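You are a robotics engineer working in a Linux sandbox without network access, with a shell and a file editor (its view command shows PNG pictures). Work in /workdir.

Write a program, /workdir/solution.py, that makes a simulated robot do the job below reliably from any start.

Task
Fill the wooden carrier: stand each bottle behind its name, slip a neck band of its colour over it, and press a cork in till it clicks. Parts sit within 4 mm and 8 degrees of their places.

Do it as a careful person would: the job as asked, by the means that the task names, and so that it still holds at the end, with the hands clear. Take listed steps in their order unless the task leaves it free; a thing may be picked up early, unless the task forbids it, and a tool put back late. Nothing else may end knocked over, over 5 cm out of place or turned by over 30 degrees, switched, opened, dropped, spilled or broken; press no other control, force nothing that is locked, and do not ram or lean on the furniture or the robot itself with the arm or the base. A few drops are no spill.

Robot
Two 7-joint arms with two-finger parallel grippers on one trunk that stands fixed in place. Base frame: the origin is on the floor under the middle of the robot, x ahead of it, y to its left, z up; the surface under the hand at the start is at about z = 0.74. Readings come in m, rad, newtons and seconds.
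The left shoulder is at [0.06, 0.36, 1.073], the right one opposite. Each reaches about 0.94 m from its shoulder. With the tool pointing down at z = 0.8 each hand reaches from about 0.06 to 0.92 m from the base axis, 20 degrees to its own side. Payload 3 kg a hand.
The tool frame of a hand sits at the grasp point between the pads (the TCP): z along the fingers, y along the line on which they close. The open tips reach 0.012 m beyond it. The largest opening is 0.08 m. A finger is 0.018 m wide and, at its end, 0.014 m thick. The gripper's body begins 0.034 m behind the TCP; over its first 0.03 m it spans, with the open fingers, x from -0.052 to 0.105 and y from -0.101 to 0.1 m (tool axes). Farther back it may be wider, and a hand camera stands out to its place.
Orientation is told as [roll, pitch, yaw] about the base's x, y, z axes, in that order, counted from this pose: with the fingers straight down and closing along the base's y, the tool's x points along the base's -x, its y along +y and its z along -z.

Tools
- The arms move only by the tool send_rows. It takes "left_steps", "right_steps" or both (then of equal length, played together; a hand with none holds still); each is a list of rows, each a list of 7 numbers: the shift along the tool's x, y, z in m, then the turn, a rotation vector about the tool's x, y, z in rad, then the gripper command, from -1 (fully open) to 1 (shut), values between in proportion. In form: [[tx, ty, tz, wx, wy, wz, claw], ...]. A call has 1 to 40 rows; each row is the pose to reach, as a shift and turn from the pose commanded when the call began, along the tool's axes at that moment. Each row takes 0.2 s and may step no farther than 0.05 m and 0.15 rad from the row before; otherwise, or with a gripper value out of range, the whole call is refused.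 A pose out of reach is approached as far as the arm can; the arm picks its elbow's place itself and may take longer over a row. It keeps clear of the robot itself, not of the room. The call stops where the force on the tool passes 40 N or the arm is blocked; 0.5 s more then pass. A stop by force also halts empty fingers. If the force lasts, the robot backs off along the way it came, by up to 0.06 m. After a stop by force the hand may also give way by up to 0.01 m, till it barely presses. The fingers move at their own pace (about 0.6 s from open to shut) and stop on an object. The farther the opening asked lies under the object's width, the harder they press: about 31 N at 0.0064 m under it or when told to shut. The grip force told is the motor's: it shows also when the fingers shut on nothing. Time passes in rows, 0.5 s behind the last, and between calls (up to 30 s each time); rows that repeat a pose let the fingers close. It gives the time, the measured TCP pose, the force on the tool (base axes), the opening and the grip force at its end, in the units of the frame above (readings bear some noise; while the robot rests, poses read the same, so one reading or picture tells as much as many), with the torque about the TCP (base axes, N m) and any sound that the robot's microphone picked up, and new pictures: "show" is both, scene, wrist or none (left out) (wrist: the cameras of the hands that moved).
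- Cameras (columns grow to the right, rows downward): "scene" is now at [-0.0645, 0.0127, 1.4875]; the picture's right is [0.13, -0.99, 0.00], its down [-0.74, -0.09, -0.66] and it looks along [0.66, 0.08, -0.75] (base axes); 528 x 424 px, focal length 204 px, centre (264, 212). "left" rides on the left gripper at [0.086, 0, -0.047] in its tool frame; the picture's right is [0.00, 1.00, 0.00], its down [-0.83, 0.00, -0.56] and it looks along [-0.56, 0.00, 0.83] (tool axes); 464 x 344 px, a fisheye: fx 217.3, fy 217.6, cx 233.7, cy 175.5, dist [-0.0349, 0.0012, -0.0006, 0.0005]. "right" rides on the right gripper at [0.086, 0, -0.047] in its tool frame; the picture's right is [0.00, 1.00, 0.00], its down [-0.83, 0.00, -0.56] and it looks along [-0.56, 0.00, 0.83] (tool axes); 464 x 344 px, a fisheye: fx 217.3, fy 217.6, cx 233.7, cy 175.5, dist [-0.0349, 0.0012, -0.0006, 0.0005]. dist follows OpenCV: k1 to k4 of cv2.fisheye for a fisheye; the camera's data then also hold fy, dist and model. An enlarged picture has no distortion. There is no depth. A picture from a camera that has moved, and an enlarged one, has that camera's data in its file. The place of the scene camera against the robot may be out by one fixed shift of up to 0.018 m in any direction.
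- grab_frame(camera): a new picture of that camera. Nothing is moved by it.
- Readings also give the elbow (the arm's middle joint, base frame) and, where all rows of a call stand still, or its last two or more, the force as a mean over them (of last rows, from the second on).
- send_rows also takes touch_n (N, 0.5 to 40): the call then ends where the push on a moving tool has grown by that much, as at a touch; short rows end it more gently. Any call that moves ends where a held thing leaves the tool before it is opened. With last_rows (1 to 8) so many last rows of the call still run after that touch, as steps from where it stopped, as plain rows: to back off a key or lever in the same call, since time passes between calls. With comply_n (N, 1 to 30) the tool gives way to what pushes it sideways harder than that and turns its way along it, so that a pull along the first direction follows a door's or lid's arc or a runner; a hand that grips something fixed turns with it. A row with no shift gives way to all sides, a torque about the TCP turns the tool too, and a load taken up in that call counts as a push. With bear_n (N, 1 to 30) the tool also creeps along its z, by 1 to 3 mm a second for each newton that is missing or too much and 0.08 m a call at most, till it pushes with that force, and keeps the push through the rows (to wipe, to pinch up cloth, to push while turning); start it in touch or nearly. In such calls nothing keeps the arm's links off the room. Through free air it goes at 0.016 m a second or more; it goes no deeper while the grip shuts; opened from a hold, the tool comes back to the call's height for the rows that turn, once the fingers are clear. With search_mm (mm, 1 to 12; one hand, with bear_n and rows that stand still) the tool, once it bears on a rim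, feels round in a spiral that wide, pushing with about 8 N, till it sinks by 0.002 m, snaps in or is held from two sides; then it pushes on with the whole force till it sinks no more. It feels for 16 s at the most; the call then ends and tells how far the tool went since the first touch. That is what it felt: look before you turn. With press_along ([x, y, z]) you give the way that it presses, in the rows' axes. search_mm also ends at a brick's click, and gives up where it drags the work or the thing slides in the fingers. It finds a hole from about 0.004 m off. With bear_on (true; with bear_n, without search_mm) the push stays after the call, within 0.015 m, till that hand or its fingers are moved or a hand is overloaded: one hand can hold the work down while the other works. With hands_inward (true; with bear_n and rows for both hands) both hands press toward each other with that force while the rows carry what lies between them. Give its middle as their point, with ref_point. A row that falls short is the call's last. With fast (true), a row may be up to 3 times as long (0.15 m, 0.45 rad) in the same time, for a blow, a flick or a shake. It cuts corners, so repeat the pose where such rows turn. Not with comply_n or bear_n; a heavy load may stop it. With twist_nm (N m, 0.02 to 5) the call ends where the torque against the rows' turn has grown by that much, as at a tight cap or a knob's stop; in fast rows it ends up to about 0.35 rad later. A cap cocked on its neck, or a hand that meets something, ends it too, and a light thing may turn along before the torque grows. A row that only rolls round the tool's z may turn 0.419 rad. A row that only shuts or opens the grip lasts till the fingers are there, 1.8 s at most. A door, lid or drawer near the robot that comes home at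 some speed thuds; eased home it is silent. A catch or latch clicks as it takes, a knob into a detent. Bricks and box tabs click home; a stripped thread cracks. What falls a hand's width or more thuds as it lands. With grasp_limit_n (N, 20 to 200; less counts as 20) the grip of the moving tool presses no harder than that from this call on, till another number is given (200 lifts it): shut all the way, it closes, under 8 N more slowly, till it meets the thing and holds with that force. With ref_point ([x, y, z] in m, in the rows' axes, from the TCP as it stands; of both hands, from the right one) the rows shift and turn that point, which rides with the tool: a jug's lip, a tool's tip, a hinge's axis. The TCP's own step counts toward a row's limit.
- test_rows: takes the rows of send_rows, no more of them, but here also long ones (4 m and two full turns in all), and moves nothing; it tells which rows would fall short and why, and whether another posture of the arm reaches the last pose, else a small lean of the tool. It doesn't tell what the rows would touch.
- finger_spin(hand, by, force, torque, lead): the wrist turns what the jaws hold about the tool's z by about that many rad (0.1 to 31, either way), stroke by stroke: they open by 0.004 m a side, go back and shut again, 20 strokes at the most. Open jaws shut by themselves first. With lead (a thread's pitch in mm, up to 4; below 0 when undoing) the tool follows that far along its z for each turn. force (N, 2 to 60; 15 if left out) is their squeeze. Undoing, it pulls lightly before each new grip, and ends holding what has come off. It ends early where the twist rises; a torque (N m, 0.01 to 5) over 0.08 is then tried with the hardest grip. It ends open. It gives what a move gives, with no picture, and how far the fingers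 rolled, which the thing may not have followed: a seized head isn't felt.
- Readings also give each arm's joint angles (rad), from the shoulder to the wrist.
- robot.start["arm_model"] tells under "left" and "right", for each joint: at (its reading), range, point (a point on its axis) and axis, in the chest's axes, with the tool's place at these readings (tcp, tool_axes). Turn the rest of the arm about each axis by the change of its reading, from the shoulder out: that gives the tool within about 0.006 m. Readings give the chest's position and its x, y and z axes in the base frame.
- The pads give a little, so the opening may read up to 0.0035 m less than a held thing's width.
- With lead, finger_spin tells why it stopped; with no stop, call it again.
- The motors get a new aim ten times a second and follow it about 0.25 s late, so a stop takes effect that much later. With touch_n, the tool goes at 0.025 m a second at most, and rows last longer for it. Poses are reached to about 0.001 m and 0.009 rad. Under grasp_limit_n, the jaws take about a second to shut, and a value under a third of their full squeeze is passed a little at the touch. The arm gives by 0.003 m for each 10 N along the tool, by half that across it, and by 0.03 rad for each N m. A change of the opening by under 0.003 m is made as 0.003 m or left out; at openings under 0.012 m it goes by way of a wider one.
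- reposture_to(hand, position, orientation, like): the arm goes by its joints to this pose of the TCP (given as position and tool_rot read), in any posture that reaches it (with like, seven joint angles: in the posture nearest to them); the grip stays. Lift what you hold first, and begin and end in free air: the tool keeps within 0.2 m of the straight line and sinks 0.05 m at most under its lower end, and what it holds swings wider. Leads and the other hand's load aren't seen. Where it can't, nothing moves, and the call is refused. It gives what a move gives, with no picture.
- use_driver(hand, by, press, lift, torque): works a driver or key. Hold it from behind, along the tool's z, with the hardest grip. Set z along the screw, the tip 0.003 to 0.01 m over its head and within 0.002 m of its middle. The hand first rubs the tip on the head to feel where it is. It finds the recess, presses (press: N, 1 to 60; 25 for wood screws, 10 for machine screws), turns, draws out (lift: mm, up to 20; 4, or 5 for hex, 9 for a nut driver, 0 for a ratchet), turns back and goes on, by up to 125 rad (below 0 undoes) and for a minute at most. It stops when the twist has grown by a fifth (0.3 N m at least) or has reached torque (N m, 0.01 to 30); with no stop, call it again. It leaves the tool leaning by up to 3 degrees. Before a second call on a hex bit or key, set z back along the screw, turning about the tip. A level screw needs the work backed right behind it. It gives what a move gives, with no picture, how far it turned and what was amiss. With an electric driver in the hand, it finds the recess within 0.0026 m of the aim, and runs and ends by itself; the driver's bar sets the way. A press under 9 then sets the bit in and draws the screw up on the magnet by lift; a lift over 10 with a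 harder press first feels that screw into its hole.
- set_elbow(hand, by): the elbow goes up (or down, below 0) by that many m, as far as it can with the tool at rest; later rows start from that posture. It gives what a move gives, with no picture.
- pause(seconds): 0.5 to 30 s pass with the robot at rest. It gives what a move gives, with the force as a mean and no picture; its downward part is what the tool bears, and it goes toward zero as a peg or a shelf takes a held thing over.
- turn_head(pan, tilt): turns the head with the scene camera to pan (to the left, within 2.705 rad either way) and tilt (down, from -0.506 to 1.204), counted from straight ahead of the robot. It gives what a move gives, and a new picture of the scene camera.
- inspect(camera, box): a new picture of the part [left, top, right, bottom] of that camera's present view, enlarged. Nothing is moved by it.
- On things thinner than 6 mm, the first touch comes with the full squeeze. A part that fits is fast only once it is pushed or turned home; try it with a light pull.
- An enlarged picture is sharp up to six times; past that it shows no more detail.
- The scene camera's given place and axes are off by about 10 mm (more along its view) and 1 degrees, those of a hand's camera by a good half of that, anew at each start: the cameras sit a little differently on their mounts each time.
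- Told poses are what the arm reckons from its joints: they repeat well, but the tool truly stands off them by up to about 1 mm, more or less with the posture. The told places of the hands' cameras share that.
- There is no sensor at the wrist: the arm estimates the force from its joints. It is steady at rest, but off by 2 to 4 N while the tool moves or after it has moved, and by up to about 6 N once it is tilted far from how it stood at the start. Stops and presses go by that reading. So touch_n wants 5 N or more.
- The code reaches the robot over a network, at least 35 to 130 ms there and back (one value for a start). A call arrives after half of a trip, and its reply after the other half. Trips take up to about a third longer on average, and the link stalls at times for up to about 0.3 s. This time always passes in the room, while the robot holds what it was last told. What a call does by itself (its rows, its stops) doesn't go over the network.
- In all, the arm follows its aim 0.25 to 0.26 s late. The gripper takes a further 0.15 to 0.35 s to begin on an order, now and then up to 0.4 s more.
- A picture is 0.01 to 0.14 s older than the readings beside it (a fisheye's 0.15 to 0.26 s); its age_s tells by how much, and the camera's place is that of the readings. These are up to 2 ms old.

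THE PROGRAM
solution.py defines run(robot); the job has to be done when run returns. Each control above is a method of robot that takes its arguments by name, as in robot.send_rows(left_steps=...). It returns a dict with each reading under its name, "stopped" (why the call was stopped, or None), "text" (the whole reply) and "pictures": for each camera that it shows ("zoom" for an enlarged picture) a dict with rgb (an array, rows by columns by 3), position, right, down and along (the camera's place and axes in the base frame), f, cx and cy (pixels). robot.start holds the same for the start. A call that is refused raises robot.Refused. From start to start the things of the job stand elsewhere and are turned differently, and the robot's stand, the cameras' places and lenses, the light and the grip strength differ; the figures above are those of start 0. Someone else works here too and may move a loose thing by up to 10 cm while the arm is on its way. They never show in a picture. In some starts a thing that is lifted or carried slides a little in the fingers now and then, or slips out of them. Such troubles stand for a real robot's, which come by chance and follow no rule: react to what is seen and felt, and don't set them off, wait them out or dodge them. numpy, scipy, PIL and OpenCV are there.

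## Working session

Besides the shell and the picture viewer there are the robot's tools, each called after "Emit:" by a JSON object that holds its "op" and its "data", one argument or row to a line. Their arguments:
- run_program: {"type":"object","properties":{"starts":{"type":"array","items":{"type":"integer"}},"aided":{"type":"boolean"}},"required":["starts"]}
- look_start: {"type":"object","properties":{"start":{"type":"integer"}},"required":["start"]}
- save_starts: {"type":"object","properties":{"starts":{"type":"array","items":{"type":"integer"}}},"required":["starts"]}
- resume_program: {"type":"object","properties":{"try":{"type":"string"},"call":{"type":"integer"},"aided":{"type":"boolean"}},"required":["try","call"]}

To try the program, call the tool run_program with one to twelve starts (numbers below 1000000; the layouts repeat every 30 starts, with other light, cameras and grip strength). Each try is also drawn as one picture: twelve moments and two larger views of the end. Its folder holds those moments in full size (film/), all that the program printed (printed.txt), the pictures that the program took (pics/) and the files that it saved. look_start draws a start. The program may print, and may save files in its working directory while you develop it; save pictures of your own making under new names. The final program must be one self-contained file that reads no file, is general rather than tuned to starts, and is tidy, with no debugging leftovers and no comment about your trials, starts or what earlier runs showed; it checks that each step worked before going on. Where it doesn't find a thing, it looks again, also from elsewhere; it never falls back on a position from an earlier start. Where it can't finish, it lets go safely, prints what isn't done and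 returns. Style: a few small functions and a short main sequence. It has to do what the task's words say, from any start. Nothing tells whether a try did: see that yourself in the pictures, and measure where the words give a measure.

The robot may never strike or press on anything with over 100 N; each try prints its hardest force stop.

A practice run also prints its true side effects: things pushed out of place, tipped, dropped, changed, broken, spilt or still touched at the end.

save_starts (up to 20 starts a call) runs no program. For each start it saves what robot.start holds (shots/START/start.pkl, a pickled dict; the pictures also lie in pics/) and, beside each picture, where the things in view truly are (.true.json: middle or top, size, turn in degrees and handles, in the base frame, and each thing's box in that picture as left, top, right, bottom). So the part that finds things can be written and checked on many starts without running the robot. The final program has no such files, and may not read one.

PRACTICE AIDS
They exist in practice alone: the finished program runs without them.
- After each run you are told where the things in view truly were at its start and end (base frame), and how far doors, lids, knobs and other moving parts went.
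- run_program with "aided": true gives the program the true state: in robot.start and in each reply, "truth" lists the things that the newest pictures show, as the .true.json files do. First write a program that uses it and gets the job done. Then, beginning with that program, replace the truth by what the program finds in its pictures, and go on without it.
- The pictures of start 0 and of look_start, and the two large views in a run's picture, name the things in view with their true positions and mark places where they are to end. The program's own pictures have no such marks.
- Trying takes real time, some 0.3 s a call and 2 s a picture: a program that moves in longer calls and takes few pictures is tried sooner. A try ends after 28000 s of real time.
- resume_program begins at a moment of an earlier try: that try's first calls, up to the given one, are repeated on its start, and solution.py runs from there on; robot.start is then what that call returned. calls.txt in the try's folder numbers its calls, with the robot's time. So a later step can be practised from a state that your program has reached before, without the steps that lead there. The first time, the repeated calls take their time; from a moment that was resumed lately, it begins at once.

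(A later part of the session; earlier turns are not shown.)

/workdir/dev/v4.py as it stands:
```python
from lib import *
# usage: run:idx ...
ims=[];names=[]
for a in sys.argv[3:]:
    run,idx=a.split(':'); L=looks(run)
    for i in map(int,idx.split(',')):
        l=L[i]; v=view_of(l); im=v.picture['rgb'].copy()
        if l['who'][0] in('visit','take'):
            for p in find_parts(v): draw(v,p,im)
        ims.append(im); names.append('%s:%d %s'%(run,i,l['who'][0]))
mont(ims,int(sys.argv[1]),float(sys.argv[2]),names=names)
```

Emit:
{"op": "run_program", "data": {
  "starts": [60,64,65,66,67,68,69,70,71,72,73,74]
}}

```text
start 60: the program ran to its end; ended at 828 s after 451 calls; force stops 0; side effects: none; picture: runs/029_start60/film.png
truly, at the start (base frame, m): wooden carrier middle [0.732, 0.094, 0.767], turned -85.0 degrees; cherry cordial bottle middle [0.705, 0.353, 0.8], turned -68.0 degrees; neck band middle [0.601, -0.054, 0.748], turned -67.0 degrees; cherry cordial bottle middle [0.568, 0.274, 0.8], turned -106.0 degrees; neck band middle [0.551, 0.127, 0.748], turned -6.0 degrees; quince cordial bottle middle [0.866, 0.32, 0.8], turned -58.0 degrees; neck band middle [0.528, 0.075, 0.748], turned -86.0 degrees; quince cordial bottle middle [0.713, 0.269, 0.8], turned -79.0 degrees; neck band middle [0.49, -0.105, 0.748], turned -79.0 degrees; mint cordial bottle middle [0.625, 0.374, 0.8], turned -74.0 degrees; neck band middle [0.572, 0.194, 0.748], turned -71.0 degrees; mint cordial bottle middle [0.783, 0.277, 0.8], turned -103.0 degrees; neck band middle [0.559, 0.015, 0.748], turned -101.0 degrees; cork stopper middle [0.477, 0.07, 0.754], turned -6.0 degrees; cork stopper middle [0.463, 0.143, 0.754], turned 45.0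 degrees; cork stopper middle [0.876, -0.067, 0.754], turned 113.0 degrees
truly, at the end (base frame, m): wooden carrier middle [0.732, 0.094, 0.767], turned -85.0 degrees; cherry cordial bottle middle [0.759, 0.164, 0.811], turned -83.0 degrees; neck band middle [0.759, 0.164, 0.847], turned -83.0 degrees; cherry cordial bottle middle [0.693, 0.158, 0.811], turned -122.0 degrees; neck band middle [0.693, 0.158, 0.847], turned -13.0 degrees; quince cordial bottle middle [0.698, 0.091, 0.811], turned -81.0 degrees; neck band middle [0.696, 0.09, 0.847], turned -147.0 degrees; quince cordial bottle middle [0.766, 0.097, 0.811], turned -95.0 degrees; neck band middle [0.766, 0.097, 0.847], turned -64.0 degrees; mint cordial bottle middle [0.704, 0.023, 0.811], turned -104.0 degrees; neck band middle [0.703, 0.023, 0.847], turned -85.0 degrees; mint cordial bottle middle [0.771, 0.028, 0.811], turned -118.0 degrees; neck band middle [0.771, 0.028, 0.847], turned -94.0 degrees; cork stopper middle [0.766, 0.097, 0.87], turned 1.0 degrees; cork stopper middle [0.771, 0.028, 0.87], turned 53.0 degrees; cork stopper middle [0.698, 0.091, 0.87], turned 156.0 degrees
DROP bottle [0.87 0.32 0.88]
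Setback: emulated slip
DROP cork [0.69 0.13 0.93]
Setback: emulated slip
DROP cork [ 0.53 -0.07  0.8 ]
Setback: the cork is not in the fingers
No cork is to be seen for the front left hole.
No cork is to be seen for the front left hole.
Not done: the cork at the front left hole.

start 64: the program ran to its end; ended at 854 s after 441 calls; force stops 0; side effects: none; picture: runs/029_start64/film.png
truly, at the start (base frame, m): wooden carrier middle [0.695, 0.15, 0.767], turned -90.0 degrees; cherry cordial bottle middle [0.706, 0.423, 0.8], turned -86.0 degrees; neck band middle [0.562, -0.024, 0.748], turned -117.0 degrees; cherry cordial bottle middle [0.618, 0.316, 0.8], turned -111.0 degrees; neck band middle [0.551, 0.202, 0.748], turned -113.0 degrees; quince cordial bottle middle [0.812, 0.404, 0.8], turned -78.0 degrees; neck band middle [0.565, 0.121, 0.748], turned -21.0 degrees; quince cordial bottle middle [0.697, 0.316, 0.8], turned -99.0 degrees; neck band middle [0.567, -0.124, 0.748], turned -148.0 degrees; mint cordial bottle middle [0.578, 0.43, 0.8], turned -70.0 degrees; neck band middle [0.475, 0.226, 0.748], turned -120.0 degrees; mint cordial bottle middle [0.823, 0.329, 0.8], turned -100.0 degrees; neck band middle [0.575, 0.038, 0.748], turned -90.0 degrees; cork stopper middle [0.844, 0.133, 0.754], turned 16.0 degrees; cork stopper middle [0.833, 0.211, 0.754], turned 117.0 degrees; cork stopper middle [0.618, -0.031, 0.754], turned -78.0 degrees
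truly, at the end (base frame, m): wooden carrier middle [0.695, 0.149, 0.767], turned -90.0 degrees; cherry cordial bottle middle [0.73, 0.218, 0.811], turned -101.0 degrees; neck band middle [0.661, 0.217, 0.847], turned 163.0 degrees; cherry cordial bottle middle [0.661, 0.217, 0.811], turned -111.0 degrees; neck band middle [0.729, 0.218, 0.847], turned -135.0 degrees; quince cordial bottle middle [0.729, 0.15, 0.811], turned -101.0 degrees; neck band middle [0.661, 0.149, 0.847], turned -51.0 degrees; quince cordial bottle middle [0.661, 0.149, 0.811], turned -114.0 degrees; neck band middle [0.73, 0.149, 0.847], turned -141.0 degrees; mint cordial bottle middle [0.728, 0.08, 0.811], turned -100.0 degrees; neck band middle [0.729, 0.081, 0.847], turned -127.0 degrees; mint cordial bottle middle [0.66, 0.08, 0.811], turned -122.0 degrees; neck band middle [0.66, 0.082, 0.847], turned -158.0 degrees; cork stopper middle [0.729, 0.15, 0.87], turned -1.0 degrees; cork stopper middle [0.661, 0.149, 0.87], turned 101.0 degrees; cork stopper middle [0.661, 0.217, 0.87], turned -108.0 degrees
DROP bottle [0.81 0.4  1.02]
Setback: emulated slip
Setback: the bottle does not show in its place
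No bottle is to be seen for the front right hole.
DROP band [0.73 0.22 0.86]
Setback: the band is not where it was
Setback: the band is not where it was
DROP cork [0.73 0.15 0.91]
Setback: emulated slip

start 65: the program ran to its end; ended at 602 s after 330 calls; force stops 0; side effects: none; picture: runs/029_start65/film.png
truly, at the start (base frame, m): wooden carrier middle [0.753, -0.011, 0.767], turned -91.0 degrees; cherry cordial bottle middle [0.759, 0.28, 0.8], turned -82.0 degrees; neck band middle [0.514, -0.065, 0.748], turned -78.0 degrees; cherry cordial bottle middle [0.623, 0.172, 0.8], turned -102.0 degrees; neck band middle [0.626, 0.035, 0.748], turned -109.0 degrees; quince cordial bottle middle [0.826, 0.259, 0.8], turned -99.0 degrees; neck band middle [0.623, -0.038, 0.748], turned -90.0 degrees; quince cordial bottle middle [0.693, 0.155, 0.8], turned -77.0 degrees; neck band middle [0.536, -0.201, 0.748], turned -76.0 degrees; mint cordial bottle middle [0.691, 0.265, 0.8], turned -100.0 degrees; neck band middle [0.619, 0.104, 0.748], turned 170.0 degrees; mint cordial bottle middle [0.834, 0.167, 0.8], turned -86.0 degrees; neck band middle [0.587, -0.132, 0.748], turned -102.0 degrees; cork stopper middle [0.561, 0.07, 0.754], turned -56.0 degrees; cork stopper middle [0.649, -0.326, 0.754], turned -45.0 degrees; cork stopper middle [0.892, -0.198, 0.754], turned -172.0 degrees
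truly, at the end (base frame, m): wooden carrier middle [0.753, -0.011, 0.767], turned -91.0 degrees; cherry cordial bottle middle [0.789, 0.056, 0.811], turned -97.0 degrees; neck band middle [0.79, 0.056, 0.847], turned -64.0 degrees; cherry cordial bottle middle [0.721, 0.059, 0.811], turned -110.0 degrees; neck band middle [0.721, 0.059, 0.847], turned -79.0 degrees; quince cordial bottle middle [0.787, -0.012, 0.811], turned -136.0 degrees; neck band middle [0.788, -0.011, 0.847], turned -60.0 degrees; quince cordial bottle middle [0.72, -0.009, 0.811], turned -92.0 degrees; neck band middle [0.721, -0.009, 0.847], turned -91.0 degrees; mint cordial bottle middle [0.786, -0.08, 0.811], turned -123.0 degrees; neck band middle [0.718, -0.078, 0.847], turned 155.0 degrees; mint cordial bottle middle [0.717, -0.078, 0.811], turned -93.0 degrees; neck band middle [0.786, -0.08, 0.847], turned -110.0 degrees; cork stopper middle [0.72, -0.009, 0.87], turned -43.0 degrees; cork stopper middle [0.717, -0.078, 0.87], turned -23.0 degrees; cork stopper middle [0.721, 0.059, 0.87], turned -143.0 degrees
DROP band [ 0.72 -0.08  0.9 ]
Setback: the band is not in the fingers
DROP cork [0.61 0.02 0.94]
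Setback: emulated slip

start 66: the program ran to its end; ended at 773 s after 408 calls; force stops 0; side effects: none; picture: runs/029_start66/film.png
truly, at the start (base frame, m): wooden carrier middle [0.7, 0.041, 0.767], turned -89.0 degrees; cherry cordial bottle middle [0.718, 0.33, 0.8], turned -85.0 degrees; neck band middle [0.592, -0.135, 0.748], turned -77.0 degrees; cherry cordial bottle middle [0.543, 0.226, 0.8], turned -134.0 degrees; neck band middle [0.535, 0.091, 0.748], turned -58.0 degrees; quince cordial bottle middle [0.799, 0.302, 0.8], turned -98.0 degrees; neck band middle [0.57, 0.034, 0.748], turned -85.0 degrees; quince cordial bottle middle [0.717, 0.223, 0.8], turned -107.0 degrees; neck band middle [0.537, -0.257, 0.748], turned -31.0 degrees; mint cordial bottle middle [0.638, 0.274, 0.8], turned -54.0 degrees; neck band middle [0.556, 0.149, 0.748], turned -90.0 degrees; mint cordial bottle middle [0.831, 0.23, 0.8], turned -21.0 degrees; neck band middle [0.583, -0.068, 0.748], turned -89.0 degrees; cork stopper middle [0.476, 0.129, 0.754], turned -164.0 degrees; cork stopper middle [0.825, -0.246, 0.754], turned -51.0 degrees; cork stopper middle [0.832, -0.062, 0.754], turned 38.0 degrees
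truly, at the end (base frame, m): wooden carrier middle [0.7, 0.041, 0.767], turned -89.0 degrees; cherry cordial bottle middle [0.665, 0.108, 0.811], turned -107.0 degrees; neck band middle [0.666, 0.109, 0.847], turned -61.0 degrees; cherry cordial bottle middle [0.733, 0.109, 0.811], turned -141.0 degrees; neck band middle [0.735, 0.109, 0.847], turned -66.0 degrees; quince cordial bottle middle [0.734, 0.041, 0.811], turned -113.0 degrees; neck band middle [0.735, 0.041, 0.847], turned -115.0 degrees; quince cordial bottle middle [0.667, 0.04, 0.811], turned -122.0 degrees; neck band middle [0.667, 0.038, 0.847], turned -9.0 degrees; mint cordial bottle middle [0.735, -0.028, 0.811], turned -76.0 degrees; neck band middle [0.737, -0.027, 0.847], turned -136.0 degrees; mint cordial bottle middle [0.667, -0.028, 0.811], turned -43.0 degrees; neck band middle [0.666, -0.028, 0.847], turned -149.0 degrees; cork stopper middle [0.734, 0.041, 0.87], turned -179.0 degrees; cork stopper middle [0.735, -0.028, 0.87], turned -30.0 degrees; cork stopper middle [0.667, 0.04, 0.87], turned -112.0 degrees
DROP band [0.73 0.04 0.86]
DROP cork [0.66 0.08 0.94]
Setback: emulated slip
Setback: stopped in row 20 (right hand): the held thing left the tool; the commanded pose is now the measured one

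start 67: the program ran to its end; ended at 822 s after 421 calls; force stops 0; side effects: none; picture: runs/029_start67/film.png
truly, at the start (base frame, m): wooden carrier middle [0.745, 0.05, 0.767], turned -90.0 degrees; cherry cordial bottle middle [0.753, 0.299, 0.8], turned -70.0 degrees; neck band middle [0.542, -0.036, 0.748], turned -77.0 degrees; cherry cordial bottle middle [0.608, 0.218, 0.8], turned 152.0 degrees; neck band middle [0.586, 0.086, 0.748], turned -89.0 degrees; quince cordial bottle middle [0.92, 0.284, 0.8], turned 95.0 degrees; neck band middle [0.63, 0.023, 0.748], turned -100.0 degrees; quince cordial bottle middle [0.685, 0.229, 0.8], turned -87.0 degrees; neck band middle [0.612, -0.204, 0.748], turned -73.0 degrees; mint cordial bottle middle [0.632, 0.32, 0.8], turned -79.0 degrees; neck band middle [0.607, 0.15, 0.748], turned -101.0 degrees; mint cordial bottle middle [0.888, 0.124, 0.8], turned -85.0 degrees; neck band middle [0.571, 0.034, 0.748], turned -85.0 degrees; cork stopper middle [0.87, 0.023, 0.754], turned -153.0 degrees; cork stopper middle [0.886, -0.251, 0.754], turned 128.0 degrees; cork stopper middle [0.546, -0.208, 0.754], turned 11.0 degrees
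truly, at the end (base frame, m): wooden carrier middle [0.745, 0.049, 0.767], turned -90.0 degrees; cherry cordial bottle middle [0.712, 0.117, 0.811], turned -85.0 degrees; neck band middle [0.78, 0.117, 0.847], turned -77.0 degrees; cherry cordial bottle middle [0.779, 0.117, 0.811], turned 144.0 degrees; neck band middle [0.711, 0.117, 0.847], turned -97.0 degrees; quince cordial bottle middle [0.71, 0.049, 0.811], turned 79.0 degrees; neck band middle [0.71, 0.049, 0.847], turned -138.0 degrees; quince cordial bottle middle [0.779, 0.049, 0.811], turned -95.0 degrees; neck band middle [0.778, 0.048, 0.847], turned -66.0 degrees; mint cordial bottle middle [0.778, -0.019, 0.811], turned -95.0 degrees; neck band middle [0.712, -0.02, 0.847], turned -85.0 degrees; mint cordial bottle middle [0.711, -0.019, 0.811], turned -92.0 degrees; neck band middle [0.78, -0.019, 0.847], turned -93.0 degrees; cork stopper middle [0.778, -0.019, 0.87], turned -40.0 degrees; cork stopper middle [0.711, -0.019, 0.87], turned 150.0 degrees; cork stopper middle [0.779, 0.049, 0.87], turned 25.0 degrees
DROP bottle [0.7  0.2  1.02]
Setback: emulated slip
DROP cork [0.51 0.11 0.94]
Setback: emulated slip
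DROP cork [0.78 0.12 0.91]
Setback: the cork is not in the fingers

start 68: the program ran to its end; ended at 659 s after 349 calls; force stops 0; side effects: none; picture: runs/029_start68/film.png
truly, at the start (base frame, m): wooden carrier middle [0.728, 0.093, 0.767], turned -90.0 degrees; cherry cordial bottle middle [0.762, 0.353, 0.8], turned -92.0 degrees; neck band middle [0.611, -0.063, 0.748], turned -97.0 degrees; cherry cordial bottle middle [0.668, 0.271, 0.8], turned -122.0 degrees; neck band middle [0.602, 0.127, 0.748], turned -85.0 degrees; quince cordial bottle middle [0.913, 0.354, 0.8], turned -86.0 degrees; neck band middle [0.604, 0.068, 0.748], turned -99.0 degrees; quince cordial bottle middle [0.762, 0.285, 0.8], turned -99.0 degrees; neck band middle [0.567, -0.17, 0.748], turned 51.0 degrees; mint cordial bottle middle [0.679, 0.382, 0.8], turned -34.0 degrees; neck band middle [0.58, 0.207, 0.748], turned -96.0 degrees; mint cordial bottle middle [0.887, 0.275, 0.8], turned -128.0 degrees; neck band middle [0.607, 0.006, 0.748], turned -72.0 degrees; cork stopper middle [0.534, 0.075, 0.754], turned 67.0 degrees; cork stopper middle [0.876, 0.097, 0.754], turned -20.0 degrees; cork stopper middle [0.634, -0.244, 0.754], turned -94.0 degrees
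truly, at the end (base frame, m): wooden carrier middle [0.728, 0.093, 0.767], turned -90.0 degrees; cherry cordial bottle middle [0.762, 0.162, 0.811], turned -114.0 degrees; neck band middle [0.762, 0.161, 0.847], turned -44.0 degrees; cherry cordial bottle middle [0.694, 0.161, 0.811], turned -137.0 degrees; neck band middle [0.695, 0.162, 0.847], turned -116.0 degrees; quince cordial bottle middle [0.695, 0.092, 0.811], turned -109.0 degrees; neck band middle [0.696, 0.091, 0.847], turned -137.0 degrees; quince cordial bottle middle [0.762, 0.094, 0.811], turned -115.0 degrees; neck band middle [0.763, 0.094, 0.847], turned 59.0 degrees; mint cordial bottle middle [0.763, 0.025, 0.811], turned -56.0 degrees; neck band middle [0.763, 0.024, 0.847], turned -111.0 degrees; mint cordial bottle middle [0.695, 0.025, 0.811], turned -150.0 degrees; neck band middle [0.697, 0.025, 0.847], turned -110.0 degrees; cork stopper middle [0.695, 0.025, 0.87], turned 66.0 degrees; cork stopper middle [0.762, 0.094, 0.87], turned 131.0 degrees; cork stopper middle [0.695, 0.092, 0.87], turned -72.0 degrees
DROP band [0.76 0.02 0.88]
Setback: the band is not in the fingers
DROP band [0.7  0.16 0.86]
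DROP cork [0.7  0.02 0.89]

start 69: the program ran to its end; ended at 1016 s after 543 calls; force stops 0; side effects: none; picture: runs/029_start69/film.png
truly, at the start (base frame, m): wooden carrier middle [0.647, 0.087, 0.767], turned -88.0 degrees; cherry cordial bottle middle [0.652, 0.342, 0.8], turned 8.0 degrees; neck band middle [0.479, -0.053, 0.748], turned -107.0 degrees; cherry cordial bottle middle [0.552, 0.268, 0.8], turned -106.0 degrees; neck band middle [0.518, 0.138, 0.748], turned -93.0 degrees; quince cordial bottle middle [0.776, 0.357, 0.8], turned -101.0 degrees; neck band middle [0.505, 0.073, 0.748], turned -119.0 degrees; quince cordial bottle middle [0.626, 0.265, 0.8], turned -101.0 degrees; neck band middle [0.544, -0.108, 0.748], turned -69.0 degrees; mint cordial bottle middle [0.466, 0.272, 0.8], turned -86.0 degrees; neck band middle [0.498, 0.194, 0.748], turned -86.0 degrees; mint cordial bottle middle [0.717, 0.255, 0.8], turned -78.0 degrees; neck band middle [0.476, 0.014, 0.748], turned -101.0 degrees; cork stopper middle [0.398, 0.048, 0.754], turned 24.0 degrees; cork stopper middle [0.766, 0.048, 0.754], turned -67.0 degrees; cork stopper middle [0.458, -0.144, 0.754], turned -161.0 degrees
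truly, at the end (base frame, m): wooden carrier middle [0.647, 0.087, 0.767], turned -88.0 degrees; cherry cordial bottle middle [0.679, 0.156, 0.811], turned -14.0 degrees; neck band middle [0.68, 0.156, 0.847], turned -104.0 degrees; cherry cordial bottle middle [0.611, 0.154, 0.811], turned -122.0 degrees; neck band middle [0.612, 0.153, 0.847], turned -123.0 degrees; quince cordial bottle middle [0.681, 0.089, 0.811], turned -123.0 degrees; neck band middle [0.615, 0.086, 0.847], turned -179.0 degrees; quince cordial bottle middle [0.614, 0.086, 0.811], turned -123.0 degrees; neck band middle [0.681, 0.089, 0.847], turned -114.0 degrees; mint cordial bottle middle [0.616, 0.018, 0.811], turned -101.0 degrees; neck band middle [0.685, 0.02, 0.847], turned -93.0 degrees; mint cordial bottle middle [0.684, 0.021, 0.811], turned -100.0 degrees; neck band middle [0.616, 0.018, 0.847], turned -139.0 degrees; cork stopper middle [0.574, 0.074, 0.801], turned 33.0 degrees; cork stopper middle [0.679, 0.156, 0.87], turned 66.0 degrees; cork stopper middle [0.684, 0.021, 0.87], turned -139.0 degrees
DROP bottle [0.55 0.27 0.88]
Setback: emulated slip
Setback: the band is not where it was
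Setback: the band is not where it was
DROP cork [0.57 0.07 0.94]
Setback: emulated slip
DROP cork [0.68 0.16 0.89]
Setback: no hand can get at the cork
No cork is to be seen for the front left hole.
Setback: no hand can get at the cork
No cork is to be seen for the front left hole.
Not done: the cork at the front left hole.

start 70: the program ran to its end; ended at 1030 s after 542 calls; force stops 2, the hardest at 40 N; side effects: none; picture: runs/029_start70/film.png
truly, at the start (base frame, m): wooden carrier middle [0.69, 0.192, 0.767], turned -87.0 degrees; cherry cordial bottle middle [0.704, 0.477, 0.8], turned -68.0 degrees; neck band middle [0.585, -0.019, 0.748], turned -106.0 degrees; cherry cordial bottle middle [0.621, 0.372, 0.8], turned -123.0 degrees; neck band middle [0.555, 0.26, 0.748], turned -90.0 degrees; quince cordial bottle middle [0.845, 0.369, 0.8], turned -87.0 degrees; neck band middle [0.568, 0.175, 0.748], turned -81.0 degrees; quince cordial bottle middle [0.71, 0.356, 0.8], turned -95.0 degrees; neck band middle [0.522, -0.05, 0.748], turned 173.0 degrees; mint cordial bottle middle [0.524, 0.405, 0.8], turned -70.0 degrees; neck band middle [0.534, 0.33, 0.748], turned -150.0 degrees; mint cordial bottle middle [0.783, 0.39, 0.8], turned -89.0 degrees; neck band middle [0.555, 0.068, 0.748], turned -89.0 degrees; cork stopper middle [0.456, 0.323, 0.754], turned -12.0 degrees; cork stopper middle [0.832, 0.24, 0.754], turned -137.0 degrees; cork stopper middle [0.721, -0.18, 0.754], turned -144.0 degrees
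truly, at the end (base frame, m): wooden carrier middle [0.691, 0.192, 0.767], turned -87.0 degrees; cherry cordial bottle middle [0.653, 0.258, 0.811], turned -84.0 degrees; neck band middle [0.653, 0.258, 0.847], turned -61.0 degrees; cherry cordial bottle middle [0.721, 0.261, 0.811], turned -130.0 degrees; neck band middle [0.72, 0.26, 0.847], turned -106.0 degrees; quince cordial bottle middle [0.683, 0.216, 0.847], turned -100.0 degrees; neck band middle [0.568, 0.175, 0.748], turned -81.0 degrees; quince cordial bottle middle [0.725, 0.194, 0.811], turned -110.0 degrees; neck band middle [0.725, 0.193, 0.847], turned 180.0 degrees; mint cordial bottle middle [0.728, 0.126, 0.811], turned -101.0 degrees; neck band middle [0.728, 0.126, 0.847], turned -172.0 degrees; mint cordial bottle middle [0.661, 0.122, 0.811], turned -112.0 degrees; neck band middle [0.661, 0.123, 0.847], turned -119.0 degrees; cork stopper middle [0.661, 0.122, 0.87], turned -65.0 degrees; cork stopper middle [0.728, 0.126, 0.87], turned -179.0 degrees; cork stopper middle [0.721, -0.18, 0.754], turned -144.0 degrees
Setback: the cork is not where it was
Setback: the cork is not where it was
DROP bottle [0.68 0.22 1.02]
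Setback: emulated slip
No bottle is to be seen for the front middle hole.
No bottle is to be seen for the front middle hole.
Setback: the band does not go into its place
DROP band [0.72 0.26 0.9 ]
Setback: emulated slip
DROP band [0.66 0.12 0.91]
Setback: emulated slip
Setback: stopped in row 10 (left hand): the held thing left the tool; the commanded pose is now the measured one
Setback: stopped in row 24 (left hand): the force on the tool passed its limit at 40 N (the readings are from after the stop); the commanded pose is now the measured one
Not done: the bottle at the front middle hole.
Not done: the band at the front middle hole.
Not done: the cork at the front middle hole.

start 71: the program ran to its end; ended at 1151 s after 549 calls; force stops 0; side effects: none; picture: runs/029_start71/film.png
truly, at the start (base frame, m): wooden carrier middle [0.707, 0.149, 0.767], turned -84.0 degrees; cherry cordial bottle middle [0.707, 0.419, 0.8], turned -64.0 degrees; neck band middle [0.459, 0.1, 0.748], turned 172.0 degrees; cherry cordial bottle middle [0.58, 0.321, 0.8], turned -101.0 degrees; neck band middle [0.527, 0.198, 0.748], turned -83.0 degrees; quince cordial bottle middle [0.82, 0.419, 0.8], turned -82.0 degrees; neck band middle [0.541, 0.111, 0.748], turned -86.0 degrees; quince cordial bottle middle [0.695, 0.341, 0.8], turned -88.0 degrees; neck band middle [0.587, -0.082, 0.748], turned -129.0 degrees; mint cordial bottle middle [0.624, 0.449, 0.8], turned -83.0 degrees; neck band middle [0.518, 0.267, 0.748], turned 170.0 degrees; mint cordial bottle middle [0.848, 0.193, 0.8], turned -104.0 degrees; neck band middle [0.548, 0.046, 0.748], turned -57.0 degrees; cork stopper middle [0.445, -0.045, 0.754], turned 168.0 degrees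; cork stopper middle [0.738, -0.194, 0.752], turned 162.0 degrees; cork stopper middle [0.851, 0.096, 0.754], turned 175.0 degrees
truly, at the end (base frame, m): wooden carrier middle [0.707, 0.149, 0.767], turned -84.0 degrees; cherry cordial bottle middle [0.734, 0.22, 0.811], turned -86.0 degrees; neck band middle [0.734, 0.22, 0.847], turned 173.0 degrees; cherry cordial bottle middle [0.667, 0.213, 0.811], turned -109.0 degrees; neck band middle [0.668, 0.213, 0.847], turned -90.0 degrees; quince cordial bottle middle [0.674, 0.145, 0.811], turned -112.0 degrees; neck band middle [0.674, 0.145, 0.847], turned -86.0 degrees; quince cordial bottle middle [0.741, 0.152, 0.811], turned -103.0 degrees; neck band middle [0.741, 0.152, 0.847], turned -122.0 degrees; mint cordial bottle middle [0.748, 0.084, 0.811], turned -113.0 degrees; neck band middle [0.682, 0.076, 0.847], turned 162.0 degrees; mint cordial bottle middle [0.681, 0.077, 0.811], turned -112.0 degrees; neck band middle [0.748, 0.085, 0.847], turned -57.0 degrees; cork stopper middle [0.741, 0.152, 0.87], turned 161.0 degrees; cork stopper middle [0.734, 0.22, 0.87], turned 109.0 degrees; cork stopper middle [0.748, 0.084, 0.87], turned -35.0 degrees
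Setback: the cork is not where it was
Setback: the cork is not where it was
DROP bottle [0.82 0.42 0.95]
Setback: emulated slip
DROP cork [0.69 0.06 0.94]
Setback: emulated slip
DROP cork [ 0.39 -0.07  0.83]
Setback: emulated slip
Setback: the hand touched something on its way to the cork
Setback: no hand can get at the cork
Setback: no hand can get at the cork
Setback: no hand can get at the cork
Setback: no hand can get at the cork
Setback: no hand can get at the cork
Setback: no hand can get at the cork
Setback: no hand can get at the cork
Setback: no hand can get at the cork
Setback: no hand can get at the cork
Setback: no hand can get at the cork
Setback: no hand can get at the cork
Setback: no hand can get at the cork
Setback: no hand can get at the cork
Setback: no hand can get at the cork
Setback: no hand can get at the cork
Setback: no hand can get at the cork
Setback: no hand can get at the cork
Setback: no hand can get at the cork
Setback: no hand can get at the cork
Setback: no hand can get at the cork
Setback: no hand can get at the cork
Setback: no hand can get at the cork
Setback: no hand can get at the cork
Setback: no hand can get at the cork
Not done: the cork at the front left hole.

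start 72: the program ran to its end; ended at 1907 s after 981 calls; force stops 0; side effects: none; picture: runs/029_start72/film.png
truly, at the start (base frame, m): wooden carrier middle [0.654, 0.095, 0.767], turned -91.0 degrees; cherry cordial bottle middle [0.663, 0.397, 0.8], turned 128.0 degrees; neck band middle [0.542, -0.066, 0.748], turned -100.0 degrees; cherry cordial bottle middle [0.51, 0.276, 0.8], turned -100.0 degrees; neck band middle [0.526, 0.139, 0.748], turned -104.0 degrees; quince cordial bottle middle [0.749, 0.344, 0.8], turned -70.0 degrees; neck band middle [0.489, 0.081, 0.748], turned -110.0 degrees; quince cordial bottle middle [0.619, 0.264, 0.8], turned -98.0 degrees; neck band middle [0.483, -0.121, 0.748], turned -72.0 degrees; mint cordial bottle middle [0.551, 0.382, 0.8], turned -71.0 degrees; neck band middle [0.452, 0.167, 0.748], turned -73.0 degrees; mint cordial bottle middle [0.708, 0.262, 0.8], turned -82.0 degrees; neck band middle [0.452, 0.018, 0.748], turned -67.0 degrees; cork stopper middle [0.409, -0.081, 0.754], turned 18.0 degrees; cork stopper middle [0.784, 0.143, 0.754], turned 13.0 degrees; cork stopper middle [0.842, -0.136, 0.754], turned 178.0 degrees
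truly, at the end (base frame, m): wooden carrier middle [0.654, 0.095, 0.767], turned -91.0 degrees; cherry cordial bottle middle [0.622, 0.164, 0.811], turned 105.0 degrees; neck band middle [0.623, 0.165, 0.847], turned -138.0 degrees; cherry cordial bottle middle [0.69, 0.162, 0.811], turned -115.0 degrees; neck band middle [0.69, 0.162, 0.847], turned -142.0 degrees; quince cordial bottle middle [0.688, 0.095, 0.811], turned -92.0 degrees; neck band middle [0.622, 0.095, 0.847], turned -117.0 degrees; quince cordial bottle middle [0.621, 0.095, 0.811], turned -121.0 degrees; neck band middle [0.69, 0.094, 0.847], turned -57.0 degrees; mint cordial bottle middle [0.62, 0.027, 0.811], turned -100.0 degrees; neck band middle [0.687, 0.026, 0.847], turned -82.0 degrees; mint cordial bottle middle [0.687, 0.027, 0.811], turned -104.0 degrees; neck band middle [0.62, 0.028, 0.847], turned -60.0 degrees; cork stopper middle [0.687, 0.027, 0.87], turned 41.0 degrees; cork stopper middle [0.797, 0.153, 0.755], turned 11.0 degrees; cork stopper middle [0.62, 0.027, 0.87], turned -160.0 degrees
DROP bottle [0.56 0.31 1.02]
Setback: emulated slip
DROP cork [0.78 0.14 0.94]
Setback: emulated slip
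Setback: no hand can get at the cork
Setback: no hand can get at the cork
Setback: no hand can get at the cork
Setback: no hand can get at the cork
Setback: no hand can get at the cork
Setback: no hand can get at the cork
Setback: no hand can get at the cork
Setback: no hand can get at the cork
Setback: no hand can get at the cork
Setback: no hand can get at the cork
Setback: no hand can get at the cork
Setback: no hand can get at the cork
Setback: no hand can get at the cork
Setback: no hand can get at the cork
Setback: no hand can get at the cork
Setback: no hand can get at the cork
Setback: no hand can get at the cork
Setback: no hand can get at the cork
Setback: no hand can get at the cork
Setback: no hand can get at the cork
Setback: no hand can get at the cork
Setback: no hand can get at the cork
Setback: no hand can get at the cork
Setback: no hand can get at the cork
Not done: the cork at the front left hole.

start 73: the program ran to its end; ended at 861 s after 475 calls; force stops 0; side effects: none; picture: runs/029_start73/film.png
truly, at the start (base frame, m): wooden carrier middle [0.754, 0.053, 0.767], turned -91.0 degrees; cherry cordial bottle middle [0.766, 0.317, 0.8], turned -67.0 degrees; neck band middle [0.55, -0.104, 0.748], turned -99.0 degrees; cherry cordial bottle middle [0.675, 0.223, 0.8], turned -115.0 degrees; neck band middle [0.586, 0.073, 0.748], turned -111.0 degrees; quince cordial bottle middle [0.849, 0.332, 0.8], turned 17.0 degrees; neck band middle [0.595, 0.004, 0.748], turned -91.0 degrees; quince cordial bottle middle [0.763, 0.242, 0.8], turned -97.0 degrees; neck band middle [0.654, -0.241, 0.748], turned -102.0 degrees; mint cordial bottle middle [0.651, 0.309, 0.8], turned -67.0 degrees; neck band middle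 [0.593, 0.209, 0.748], turned 129.0 degrees; mint cordial bottle middle [0.849, 0.25, 0.8], turned -98.0 degrees; neck band middle [0.612, -0.062, 0.748], turned -90.0 degrees; cork stopper middle [0.589, -0.253, 0.754], turned 75.0 degrees; cork stopper middle [0.9, -0.069, 0.754], turned -85.0 degrees; cork stopper middle [0.669, -0.151, 0.754], turned 5.0 degrees
truly, at the end (base frame, m): wooden carrier middle [0.754, 0.053, 0.767], turned -91.0 degrees; cherry cordial bottle middle [0.72, 0.122, 0.811], turned -89.0 degrees; neck band middle [0.72, 0.122, 0.847], turned -77.0 degrees; cherry cordial bottle middle [0.789, 0.121, 0.811], turned -122.0 degrees; neck band middle [0.789, 0.121, 0.847], turned -120.0 degrees; quince cordial bottle middle [0.844, 0.399, 0.762], turned 3.0 degrees; neck band middle [0.788, 0.052, 0.847], turned -98.0 degrees; quince cordial bottle middle [0.788, 0.052, 0.811], turned -111.0 degrees; neck band middle [0.654, -0.241, 0.748], turned -102.0 degrees; mint cordial bottle middle [0.787, -0.015, 0.811], turned -90.0 degrees; neck band middle [0.787, -0.016, 0.847], turned 98.0 degrees; mint cordial bottle middle [0.72, -0.014, 0.811], turned -120.0 degrees; neck band middle [0.721, -0.015, 0.847], turned -121.0 degrees; cork stopper middle [0.72, -0.014, 0.87], turned 92.0 degrees; cork stopper middle [0.789, 0.121, 0.87], turned 162.0 degrees; cork stopper middle [0.72, 0.122, 0.87], turned 35.0 degrees
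DROP bottle [0.85 0.33 1.02]
Setback: emulated slip
Setback: no hand can get at the bottle
Setback: no hand can get at the bottle
Setback: no hand can get at the bottle
Setback: no hand can get at the bottle
Setback: no hand can get at the bottle
Setback: no hand can get at the bottle
Setback: no hand can get at the bottle
Setback: no hand can get at the bottle
Setback: no hand can get at the bottle
Setback: no hand can get at the bottle
Setback: no hand can get at the bottle
Setback: no hand can get at the bottle
Setback: no hand can get at the bottle
Setback: the hand touched something on its way to the bottle
Setback: the hand touched something on its way to the bottle
Setback: no hand can get at the bottle
Setback: no hand can get at the bottle
Setback: no hand can get at the bottle
Setback: no hand can get at the bottle
Setback: no hand can get at the bottle
Setback: no hand can get at the bottle
Setback: no hand can get at the bottle
Setback: no hand can get at the bottle
Setback: no hand can get at the bottle
DROP cork [ 0.59 -0.11  0.93]
Setback: emulated slip
Not done: the bottle at the front middle hole.
Not done: the band at the front middle hole.
Not done: the cork at the front middle hole.

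start 74: the program ran to its end; ended at 1359 s after 688 calls; force stops 0; side effects: none; picture: runs/029_start74/film.png
truly, at the start (base frame, m): wooden carrier middle [0.632, 0.206, 0.767], turned -88.0 degrees; cherry cordial bottle middle [0.668, 0.48, 0.8], turned -86.0 degrees; neck band middle [0.532, 0.045, 0.748], turned -77.0 degrees; cherry cordial bottle middle [0.552, 0.372, 0.8], turned -101.0 degrees; neck band middle [0.499, 0.23, 0.748], turned 97.0 degrees; quince cordial bottle middle [0.805, 0.415, 0.8], turned -52.0 degrees; neck band middle [0.49, 0.169, 0.748], turned -88.0 degrees; quince cordial bottle middle [0.655, 0.382, 0.8], turned -108.0 degrees; neck band middle [0.518, -0.119, 0.748], turned -57.0 degrees; mint cordial bottle middle [0.597, 0.462, 0.8], turned -55.0 degrees; neck band middle [0.513, 0.293, 0.748], turned -86.0 degrees; mint cordial bottle middle [0.766, 0.335, 0.8], turned -103.0 degrees; neck band middle [0.498, 0.099, 0.748], turned -87.0 degrees; cork stopper middle [0.436, 0.248, 0.754], turned -38.0 degrees; cork stopper middle [0.525, -0.188, 0.754], turned 131.0 degrees; cork stopper middle [0.83, 0.211, 0.754], turned 0.0 degrees
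truly, at the end (base frame, m): wooden carrier middle [0.632, 0.206, 0.767], turned -88.0 degrees; cherry cordial bottle middle [0.596, 0.273, 0.811], turned -94.0 degrees; neck band middle [0.665, 0.275, 0.847], turned -122.0 degrees; cherry cordial bottle middle [0.664, 0.276, 0.811], turned -108.0 degrees; neck band middle [0.596, 0.272, 0.847], turned 67.0 degrees; quince cordial bottle middle [0.598, 0.205, 0.811], turned -82.0 degrees; neck band middle [0.598, 0.206, 0.847], turned -118.0 degrees; quince cordial bottle middle [0.667, 0.207, 0.811], turned -130.0 degrees; neck band middle [0.667, 0.206, 0.847], turned -49.0 degrees; mint cordial bottle middle [0.601, 0.138, 0.811], turned -84.0 degrees; neck band middle [0.601, 0.138, 0.847], turned -100.0 degrees; mint cordial bottle middle [0.669, 0.14, 0.811], turned -125.0 degrees; neck band middle [0.67, 0.141, 0.847], turned -117.0 degrees; cork stopper middle [0.669, 0.14, 0.87], turned -46.0 degrees; cork stopper middle [0.667, 0.207, 0.87], turned 153.0 degrees; cork stopper middle [0.598, 0.205, 0.87], turned -12.0 degrees
DROP band [0.6  0.14 0.9 ]
Setback: the band is not in the fingers
DROP cork [0.79 0.21 0.94]
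Setback: emulated slip
DROP cork [ 0.53 -0.18  0.9 ]
Setback: emulated slip
Setback: the cork is not where it was
Setback: the cork is not where it was
Setback: the cork is not where it was
Setback: the cork is not where it was
Setback: the cork is not where it was
Setback: the cork is not where it was
Setback: the cork is not where it was
Setback: the cork is not where it was
Setback: the cork is not where it was
Setback: the cork is not where it was
Setback: the cork is not where it was
Setback: the cork is not where it was
Setback: the cork is not where it was
Setback: the cork is not where it was
Setback: the cork is not in the fingers
Setback: the cork is not where it was
Setback: the cork is not where it was
Setback: the cork is not in the fingers
Setback: the cork is not where it was
Setback: the cork is not where it was
Setback: the cork is not where it was
Setback: the cork is not where it was
Not done: the cork at the front left hole.
```

```bash
cd /workdir; for s in 60 71 74 73 72; do echo "=== $s"; n=$(grep -n "DROP" runs/029_start$s/log.txt | tail -1 | cut -d: -f1); [ $s = 73 ] && n=$(grep -n "DROP" runs/029_start$s/log.txt | head -1 | cut -d: -f1); tail -n +$n runs/029_start$s/log.txt | grep "DROP\|SETBACK\|plan\|seen\|look.*\(recover\|confirm\|take\)" | head -22 | cut -c1-125; done
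```

```text
=== 60
 559.2 DROP cork [529.4, -72.4, 795.0]
 559.2 SETBACK the cork is not in the fingers
 565.2  #316 look 113 ['visit', 'recover']
 565.2 plan (-0.5, 0) cost 0.03 right cork/cork foot[530.0, -69.0, 740.0] ax[0.0, 0.0, 1.0] s0.95 tw-2 tl-0 True
 581.4  #319 look 114 ['visit', 'confirm']
 581.4 plan (-0.5, 0) cost 0.03 right cork/cork foot[530.3, -69.2, 740.0] ax[0.0, 0.0, 1.0] s0.96 tw-2 tl-0 True
 584.5  #321 look 115 ['take', 'bring']
 584.5 seen cork/cork foot[529.8, -69.3, 740.0] ax[0.0, 0.0, 1.0] s0.97 d [-0.5, -0.1, -0.0]
=== 71
 607.1 DROP cork [391.6, -67.0, 832.3]
 607.1 SETBACK emulated slip
 612.5  #317 look 114 ['visit', 'recover']
 622.5 plan (0.5, 1) cost 3.42 left cork/cork foot[531.4, -271.2, 740.0] ax[0.0, -0.0, 1.0] s0.93 tw1 tl6 True
 628.5  #323 look 117 ['visit', 'confirm']
 628.5 plan (0.5, 1) cost 3.42 left cork/cork foot[531.7, -271.4, 740.0] ax[0.0, -0.0, 1.0] s0.94 tw1 tl6 True
 631.8  #325 look 118 ['take', 'bring']
 631.8 seen cork/cork foot[531.7, -271.3, 740.0] ax[0.0, -0.0, 1.0] s0.96 d [0.1, 0.1, -0.0]
 655.2 plan (-0.5, -1) cost 3.38 right cork/cork foot[833.2, -26.0, 740.0] ax[0.0, -0.0, 1.0] s0.93 tw44 tl24 True
 666.2  #341 look 122 ['visit', 'confirm']
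 666.2 plan (-0.5, -1) cost 2.69 right cork/cork foot[833.3, -25.6, 740.0] ax[0.0, 0.0, 1.0] s0.96 tw44 tl24 True
 670.1  #343 look 123 ['take', 'bring']
 670.1 seen cork/cork foot[833.5, -25.6, 740.0] ax[-0.0, 0.0, 1.0] s0.69 d [0.2, 0.0, -0.0]
 671.6 SETBACK the hand touched something on its way to the cork
 674.0 plan (-0.5, -1) cost 4.69 right cork/cork foot[833.3, -25.6, 740.0] ax[0.0, 0.0, 1.0] s0.96 tw44 tl24 True
 677.8  #348 look 124 ['visit', 'confirm']
 677.8 plan (-0.5, -1) cost 4.69 right cork/cork foot[833.3, -25.5, 740.0] ax[0.0, 0.0, 1.0] s0.96 tw44 tl24 True
 681.9  #350 look 125 ['take', 'bring']
 681.9 seen cork/cork foot[833.8, -25.4, 740.0] ax[0.0, 0.0, 1.0] s0.78 d [0.6, 0.2, -0.0]
 704.0 plan (-0.5, 0) cost 18.53 right cork/cork foot[444.5, -25.3, 768.0] ax[-0.0, -0.0, -1.0] s0.69 tw-49 tl33 False
 711.2  #365 look 129 ['visit', 'confirm']
 716.0  #367 look 130 ['visit', 'confirm']
=== 74
 620.8 DROP cork [530.7, -178.4, 901.3]
 620.8 SETBACK emulated slip
 625.8  #333 look 116 ['visit', 'recover']
 654.6 plan (-0.5, 1) cost 1.63 right cork/cork foot[477.4, -209.6, 740.0] ax[0.0, -0.0, 1.0] s0.59 tw-20 tl12 True
 659.1  #348 look 123 ['visit', 'confirm']
 663.8  #350 look 124 ['visit', 'confirm']
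 663.8 plan (-0.5, 1) cost 1.62 right cork/cork foot[481.7, -210.2, 740.0] ax[-0.0, -0.0, 1.0] s0.66 tw18 tl12 True
 668.7  #352 look 125 ['take', 'bring']
 668.7 seen cork/cork foot[478.4, -208.3, 740.0] ax[-0.0, 0.0, 1.0] s0.43 d [-3.3, 1.9, -0.0]
 668.7 SETBACK the cork is not where it was
 682.9 plan (-0.5, 1) cost 1.40 left cork/cork foot[481.7, -210.2, 740.0] ax[-0.0, -0.0, 1.0] s0.66 tw1 tl-0 True
 687.9  #361 look 128 ['visit', 'confirm']
 692.6  #363 look 129 ['visit', 'confirm']
 692.6 plan (-0.5, 1) cost 0.74 left cork/cork foot[477.7, -197.0, 740.0] ax[0.0, -0.0, 1.0] s0.56 tw1 tl-0 True
 698.2  #365 look 130 ['take', 'bring']
 698.2 seen cork/cork foot[476.4, -197.8, 740.0] ax[-0.0, -0.0, 1.0] s0.29 d [-1.3, -0.8, -0.0]
 698.2 SETBACK the cork is not where it was
 709.2 plan (-0.5, 1) cost 0.74 left cork/cork foot[477.7, -197.0, 740.0] ax[0.0, -0.0, 1.0] s0.56 tw1 tl-0 True
 713.8  #373 look 133 ['visit', 'confirm']
 718.5  #375 look 134 ['visit', 'confirm']
 718.5 plan (-0.5, 1) cost 0.71 left cork/cork foot[477.9, -196.6, 740.0] ax[0.0, -0.0, 1.0] s0.55 tw1 tl-0 True
 724.0  #377 look 135 ['take', 'bring']
=== 73
 167.7 DROP bottle [849.4, 331.5, 1016.6]
 167.7 SETBACK emulated slip
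 172.4  #79 look 30 ['visit', 'recover']
 181.2 plan (0.5, 0) cost 0.33 left bottle/yellow foot[762.9, 240.7, 740.0] ax[0.0, -0.0, 1.0] s0.77 tw2 tl6 True
 185.4  #85 look 33 ['visit', 'confirm']
 185.4 plan (0.5, 0) cost 0.33 left bottle/yellow foot[762.8, 241.0, 740.0] ax[0.0, 0.0, 1.0] s0.65 tw2 tl6 True
 189.2  #87 look 34 ['take', 'bring']
 189.2 seen bottle/yellow foot[762.5, 240.5, 740.0] ax[0.0, -0.0, 1.0] s0.86 d [-0.2, -0.5, 0.0]
 203.8 plan (0.5, 1) cost 0.04 left bottle/red foot[674.3, 221.3, 740.0] ax[-0.0, -0.0, 1.0] s0.69 tw-2 tl-0 True
 207.3  #98 look 38 ['visit', 'confirm']
 207.3 plan (0.5, 1) cost 0.04 left bottle/red foot[674.3, 222.0, 740.0] ax[0.0, -0.0, 1.0] s0.67 tw-2 tl-0 True
 211.2  #100 look 39 ['take', 'bring']
 211.2 seen bottle/red foot[674.5, 221.9, 740.0] ax[0.0, -0.0, 1.0] s0.76 d [0.2, -0.2, 0.0]
 225.4 plan (-0.5, -1) cost 0.32 left bottle/green foot[848.2, 249.2, 740.0] ax[0.0, 0.0, 1.0] s0.77 tw1 tl6 True
 228.5  #111 look 43 ['visit', 'confirm']
 228.5 plan (-0.5, -1) cost 0.32 left bottle/green foot[848.4, 249.3, 740.0] ax[-0.0, 0.0, 1.0] s0.60 tw0 tl6 True
 232.2  #113 look 44 ['take', 'bring']
 232.2 seen bottle/green foot[848.3, 249.3, 740.0] ax[0.0, 0.0, 1.0] s0.87 d [-0.1, -0.0, 0.0]
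 247.5 plan (-0.5, 0) cost inf None None None False
 247.5 SETBACK no hand can get at the bottle
 286.6 plan (-0.5, 0) cost 17.61 left bottle/yellow foot[840.6, 433.6, 762.3] ax[4.2, -57.1, -0.0] s0.70 tw96 tl-42 False
 291.0  #142 look 55 ['visit', 'confirm']
=== 72
 493.1 DROP cork [783.8, 141.9, 935.9]
 493.1 SETBACK emulated slip
 501.4  #263 look 97 ['visit', 'recover']
 509.1 plan (0.5, 1) cost 1.35 right cork/cork foot[513.1, -226.3, 740.0] ax[0.0, 0.0, 1.0] s0.97 tw-1 tl12 True
 518.4  #270 look 100 ['visit', 'confirm']
 518.4 plan (0.5, 1) cost 0.65 right cork/cork foot[513.1, -227.0, 740.0] ax[0.0, 0.0, 1.0] s0.97 tw-1 tl12 True
 521.9  #272 look 101 ['take', 'bring']
 521.9 seen cork/cork foot[513.0, -227.2, 740.0] ax[0.0, 0.0, 1.0] s0.97 d [-0.1, -0.2, -0.0]
 545.8 plan (-0.5, -1) cost 0.81 right cork/cork foot[843.1, -135.9, 740.0] ax[0.0, 0.0, 1.0] s0.95 tw-1 tl12 True
 549.8  #287 look 105 ['visit', 'confirm']
 549.8 plan (-0.5, -1) cost 0.77 right cork/cork foot[842.4, -136.2, 740.0] ax[0.0, 0.0, 1.0] s0.97 tw-1 tl12 True
 553.5  #289 look 106 ['take', 'bring']
 553.5 seen cork/cork foot[842.4, -136.4, 740.0] ax[0.0, 0.0, 1.0] s0.97 d [-0.0, -0.2, -0.0]
 576.5 plan (-0.5, 0) cost 1.70 right cork/cork foot[803.0, -23.8, 740.0] ax[0.0, 0.0, 1.0] s0.96 tw-2 tl6 True
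 579.9  #304 look 110 ['visit', 'confirm']
 579.9 plan (-0.5, 0) cost 1.71 right cork/cork foot[802.9, -23.6, 740.0] ax[0.0, 0.0, 1.0] s0.96 tw-2 tl6 True
 583.6  #306 look 111 ['take', 'bring']
 583.6 seen cork/cork foot[802.9, -23.7, 740.0] ax[0.0, 0.0, 1.0] s0.97 d [-0.0, -0.1, -0.0]
 608.1 plan (-0.5, 1) cost inf None None None False
 608.1 SETBACK no hand can get at the cork
 649.3 plan (-0.5, 1) cost inf None None None False
 649.3 SETBACK no hand can get at the cork
```

```bash
cd /workdir/dev; grep "look.*recover" ../runs/029_start60/log.txt; python3 v4.py 4 0.9 029_start60:108,113 029_start71:129,130 029_start74:123,124,125,130 029_start73:55,56 029_start72:97,110
```

```text
 197.9  #104 look 40 ['visit', 'recover']
 464.8  #262 look 97 ['visit', 'recover']
 565.2  #316 look 113 ['visit', 'recover']
```

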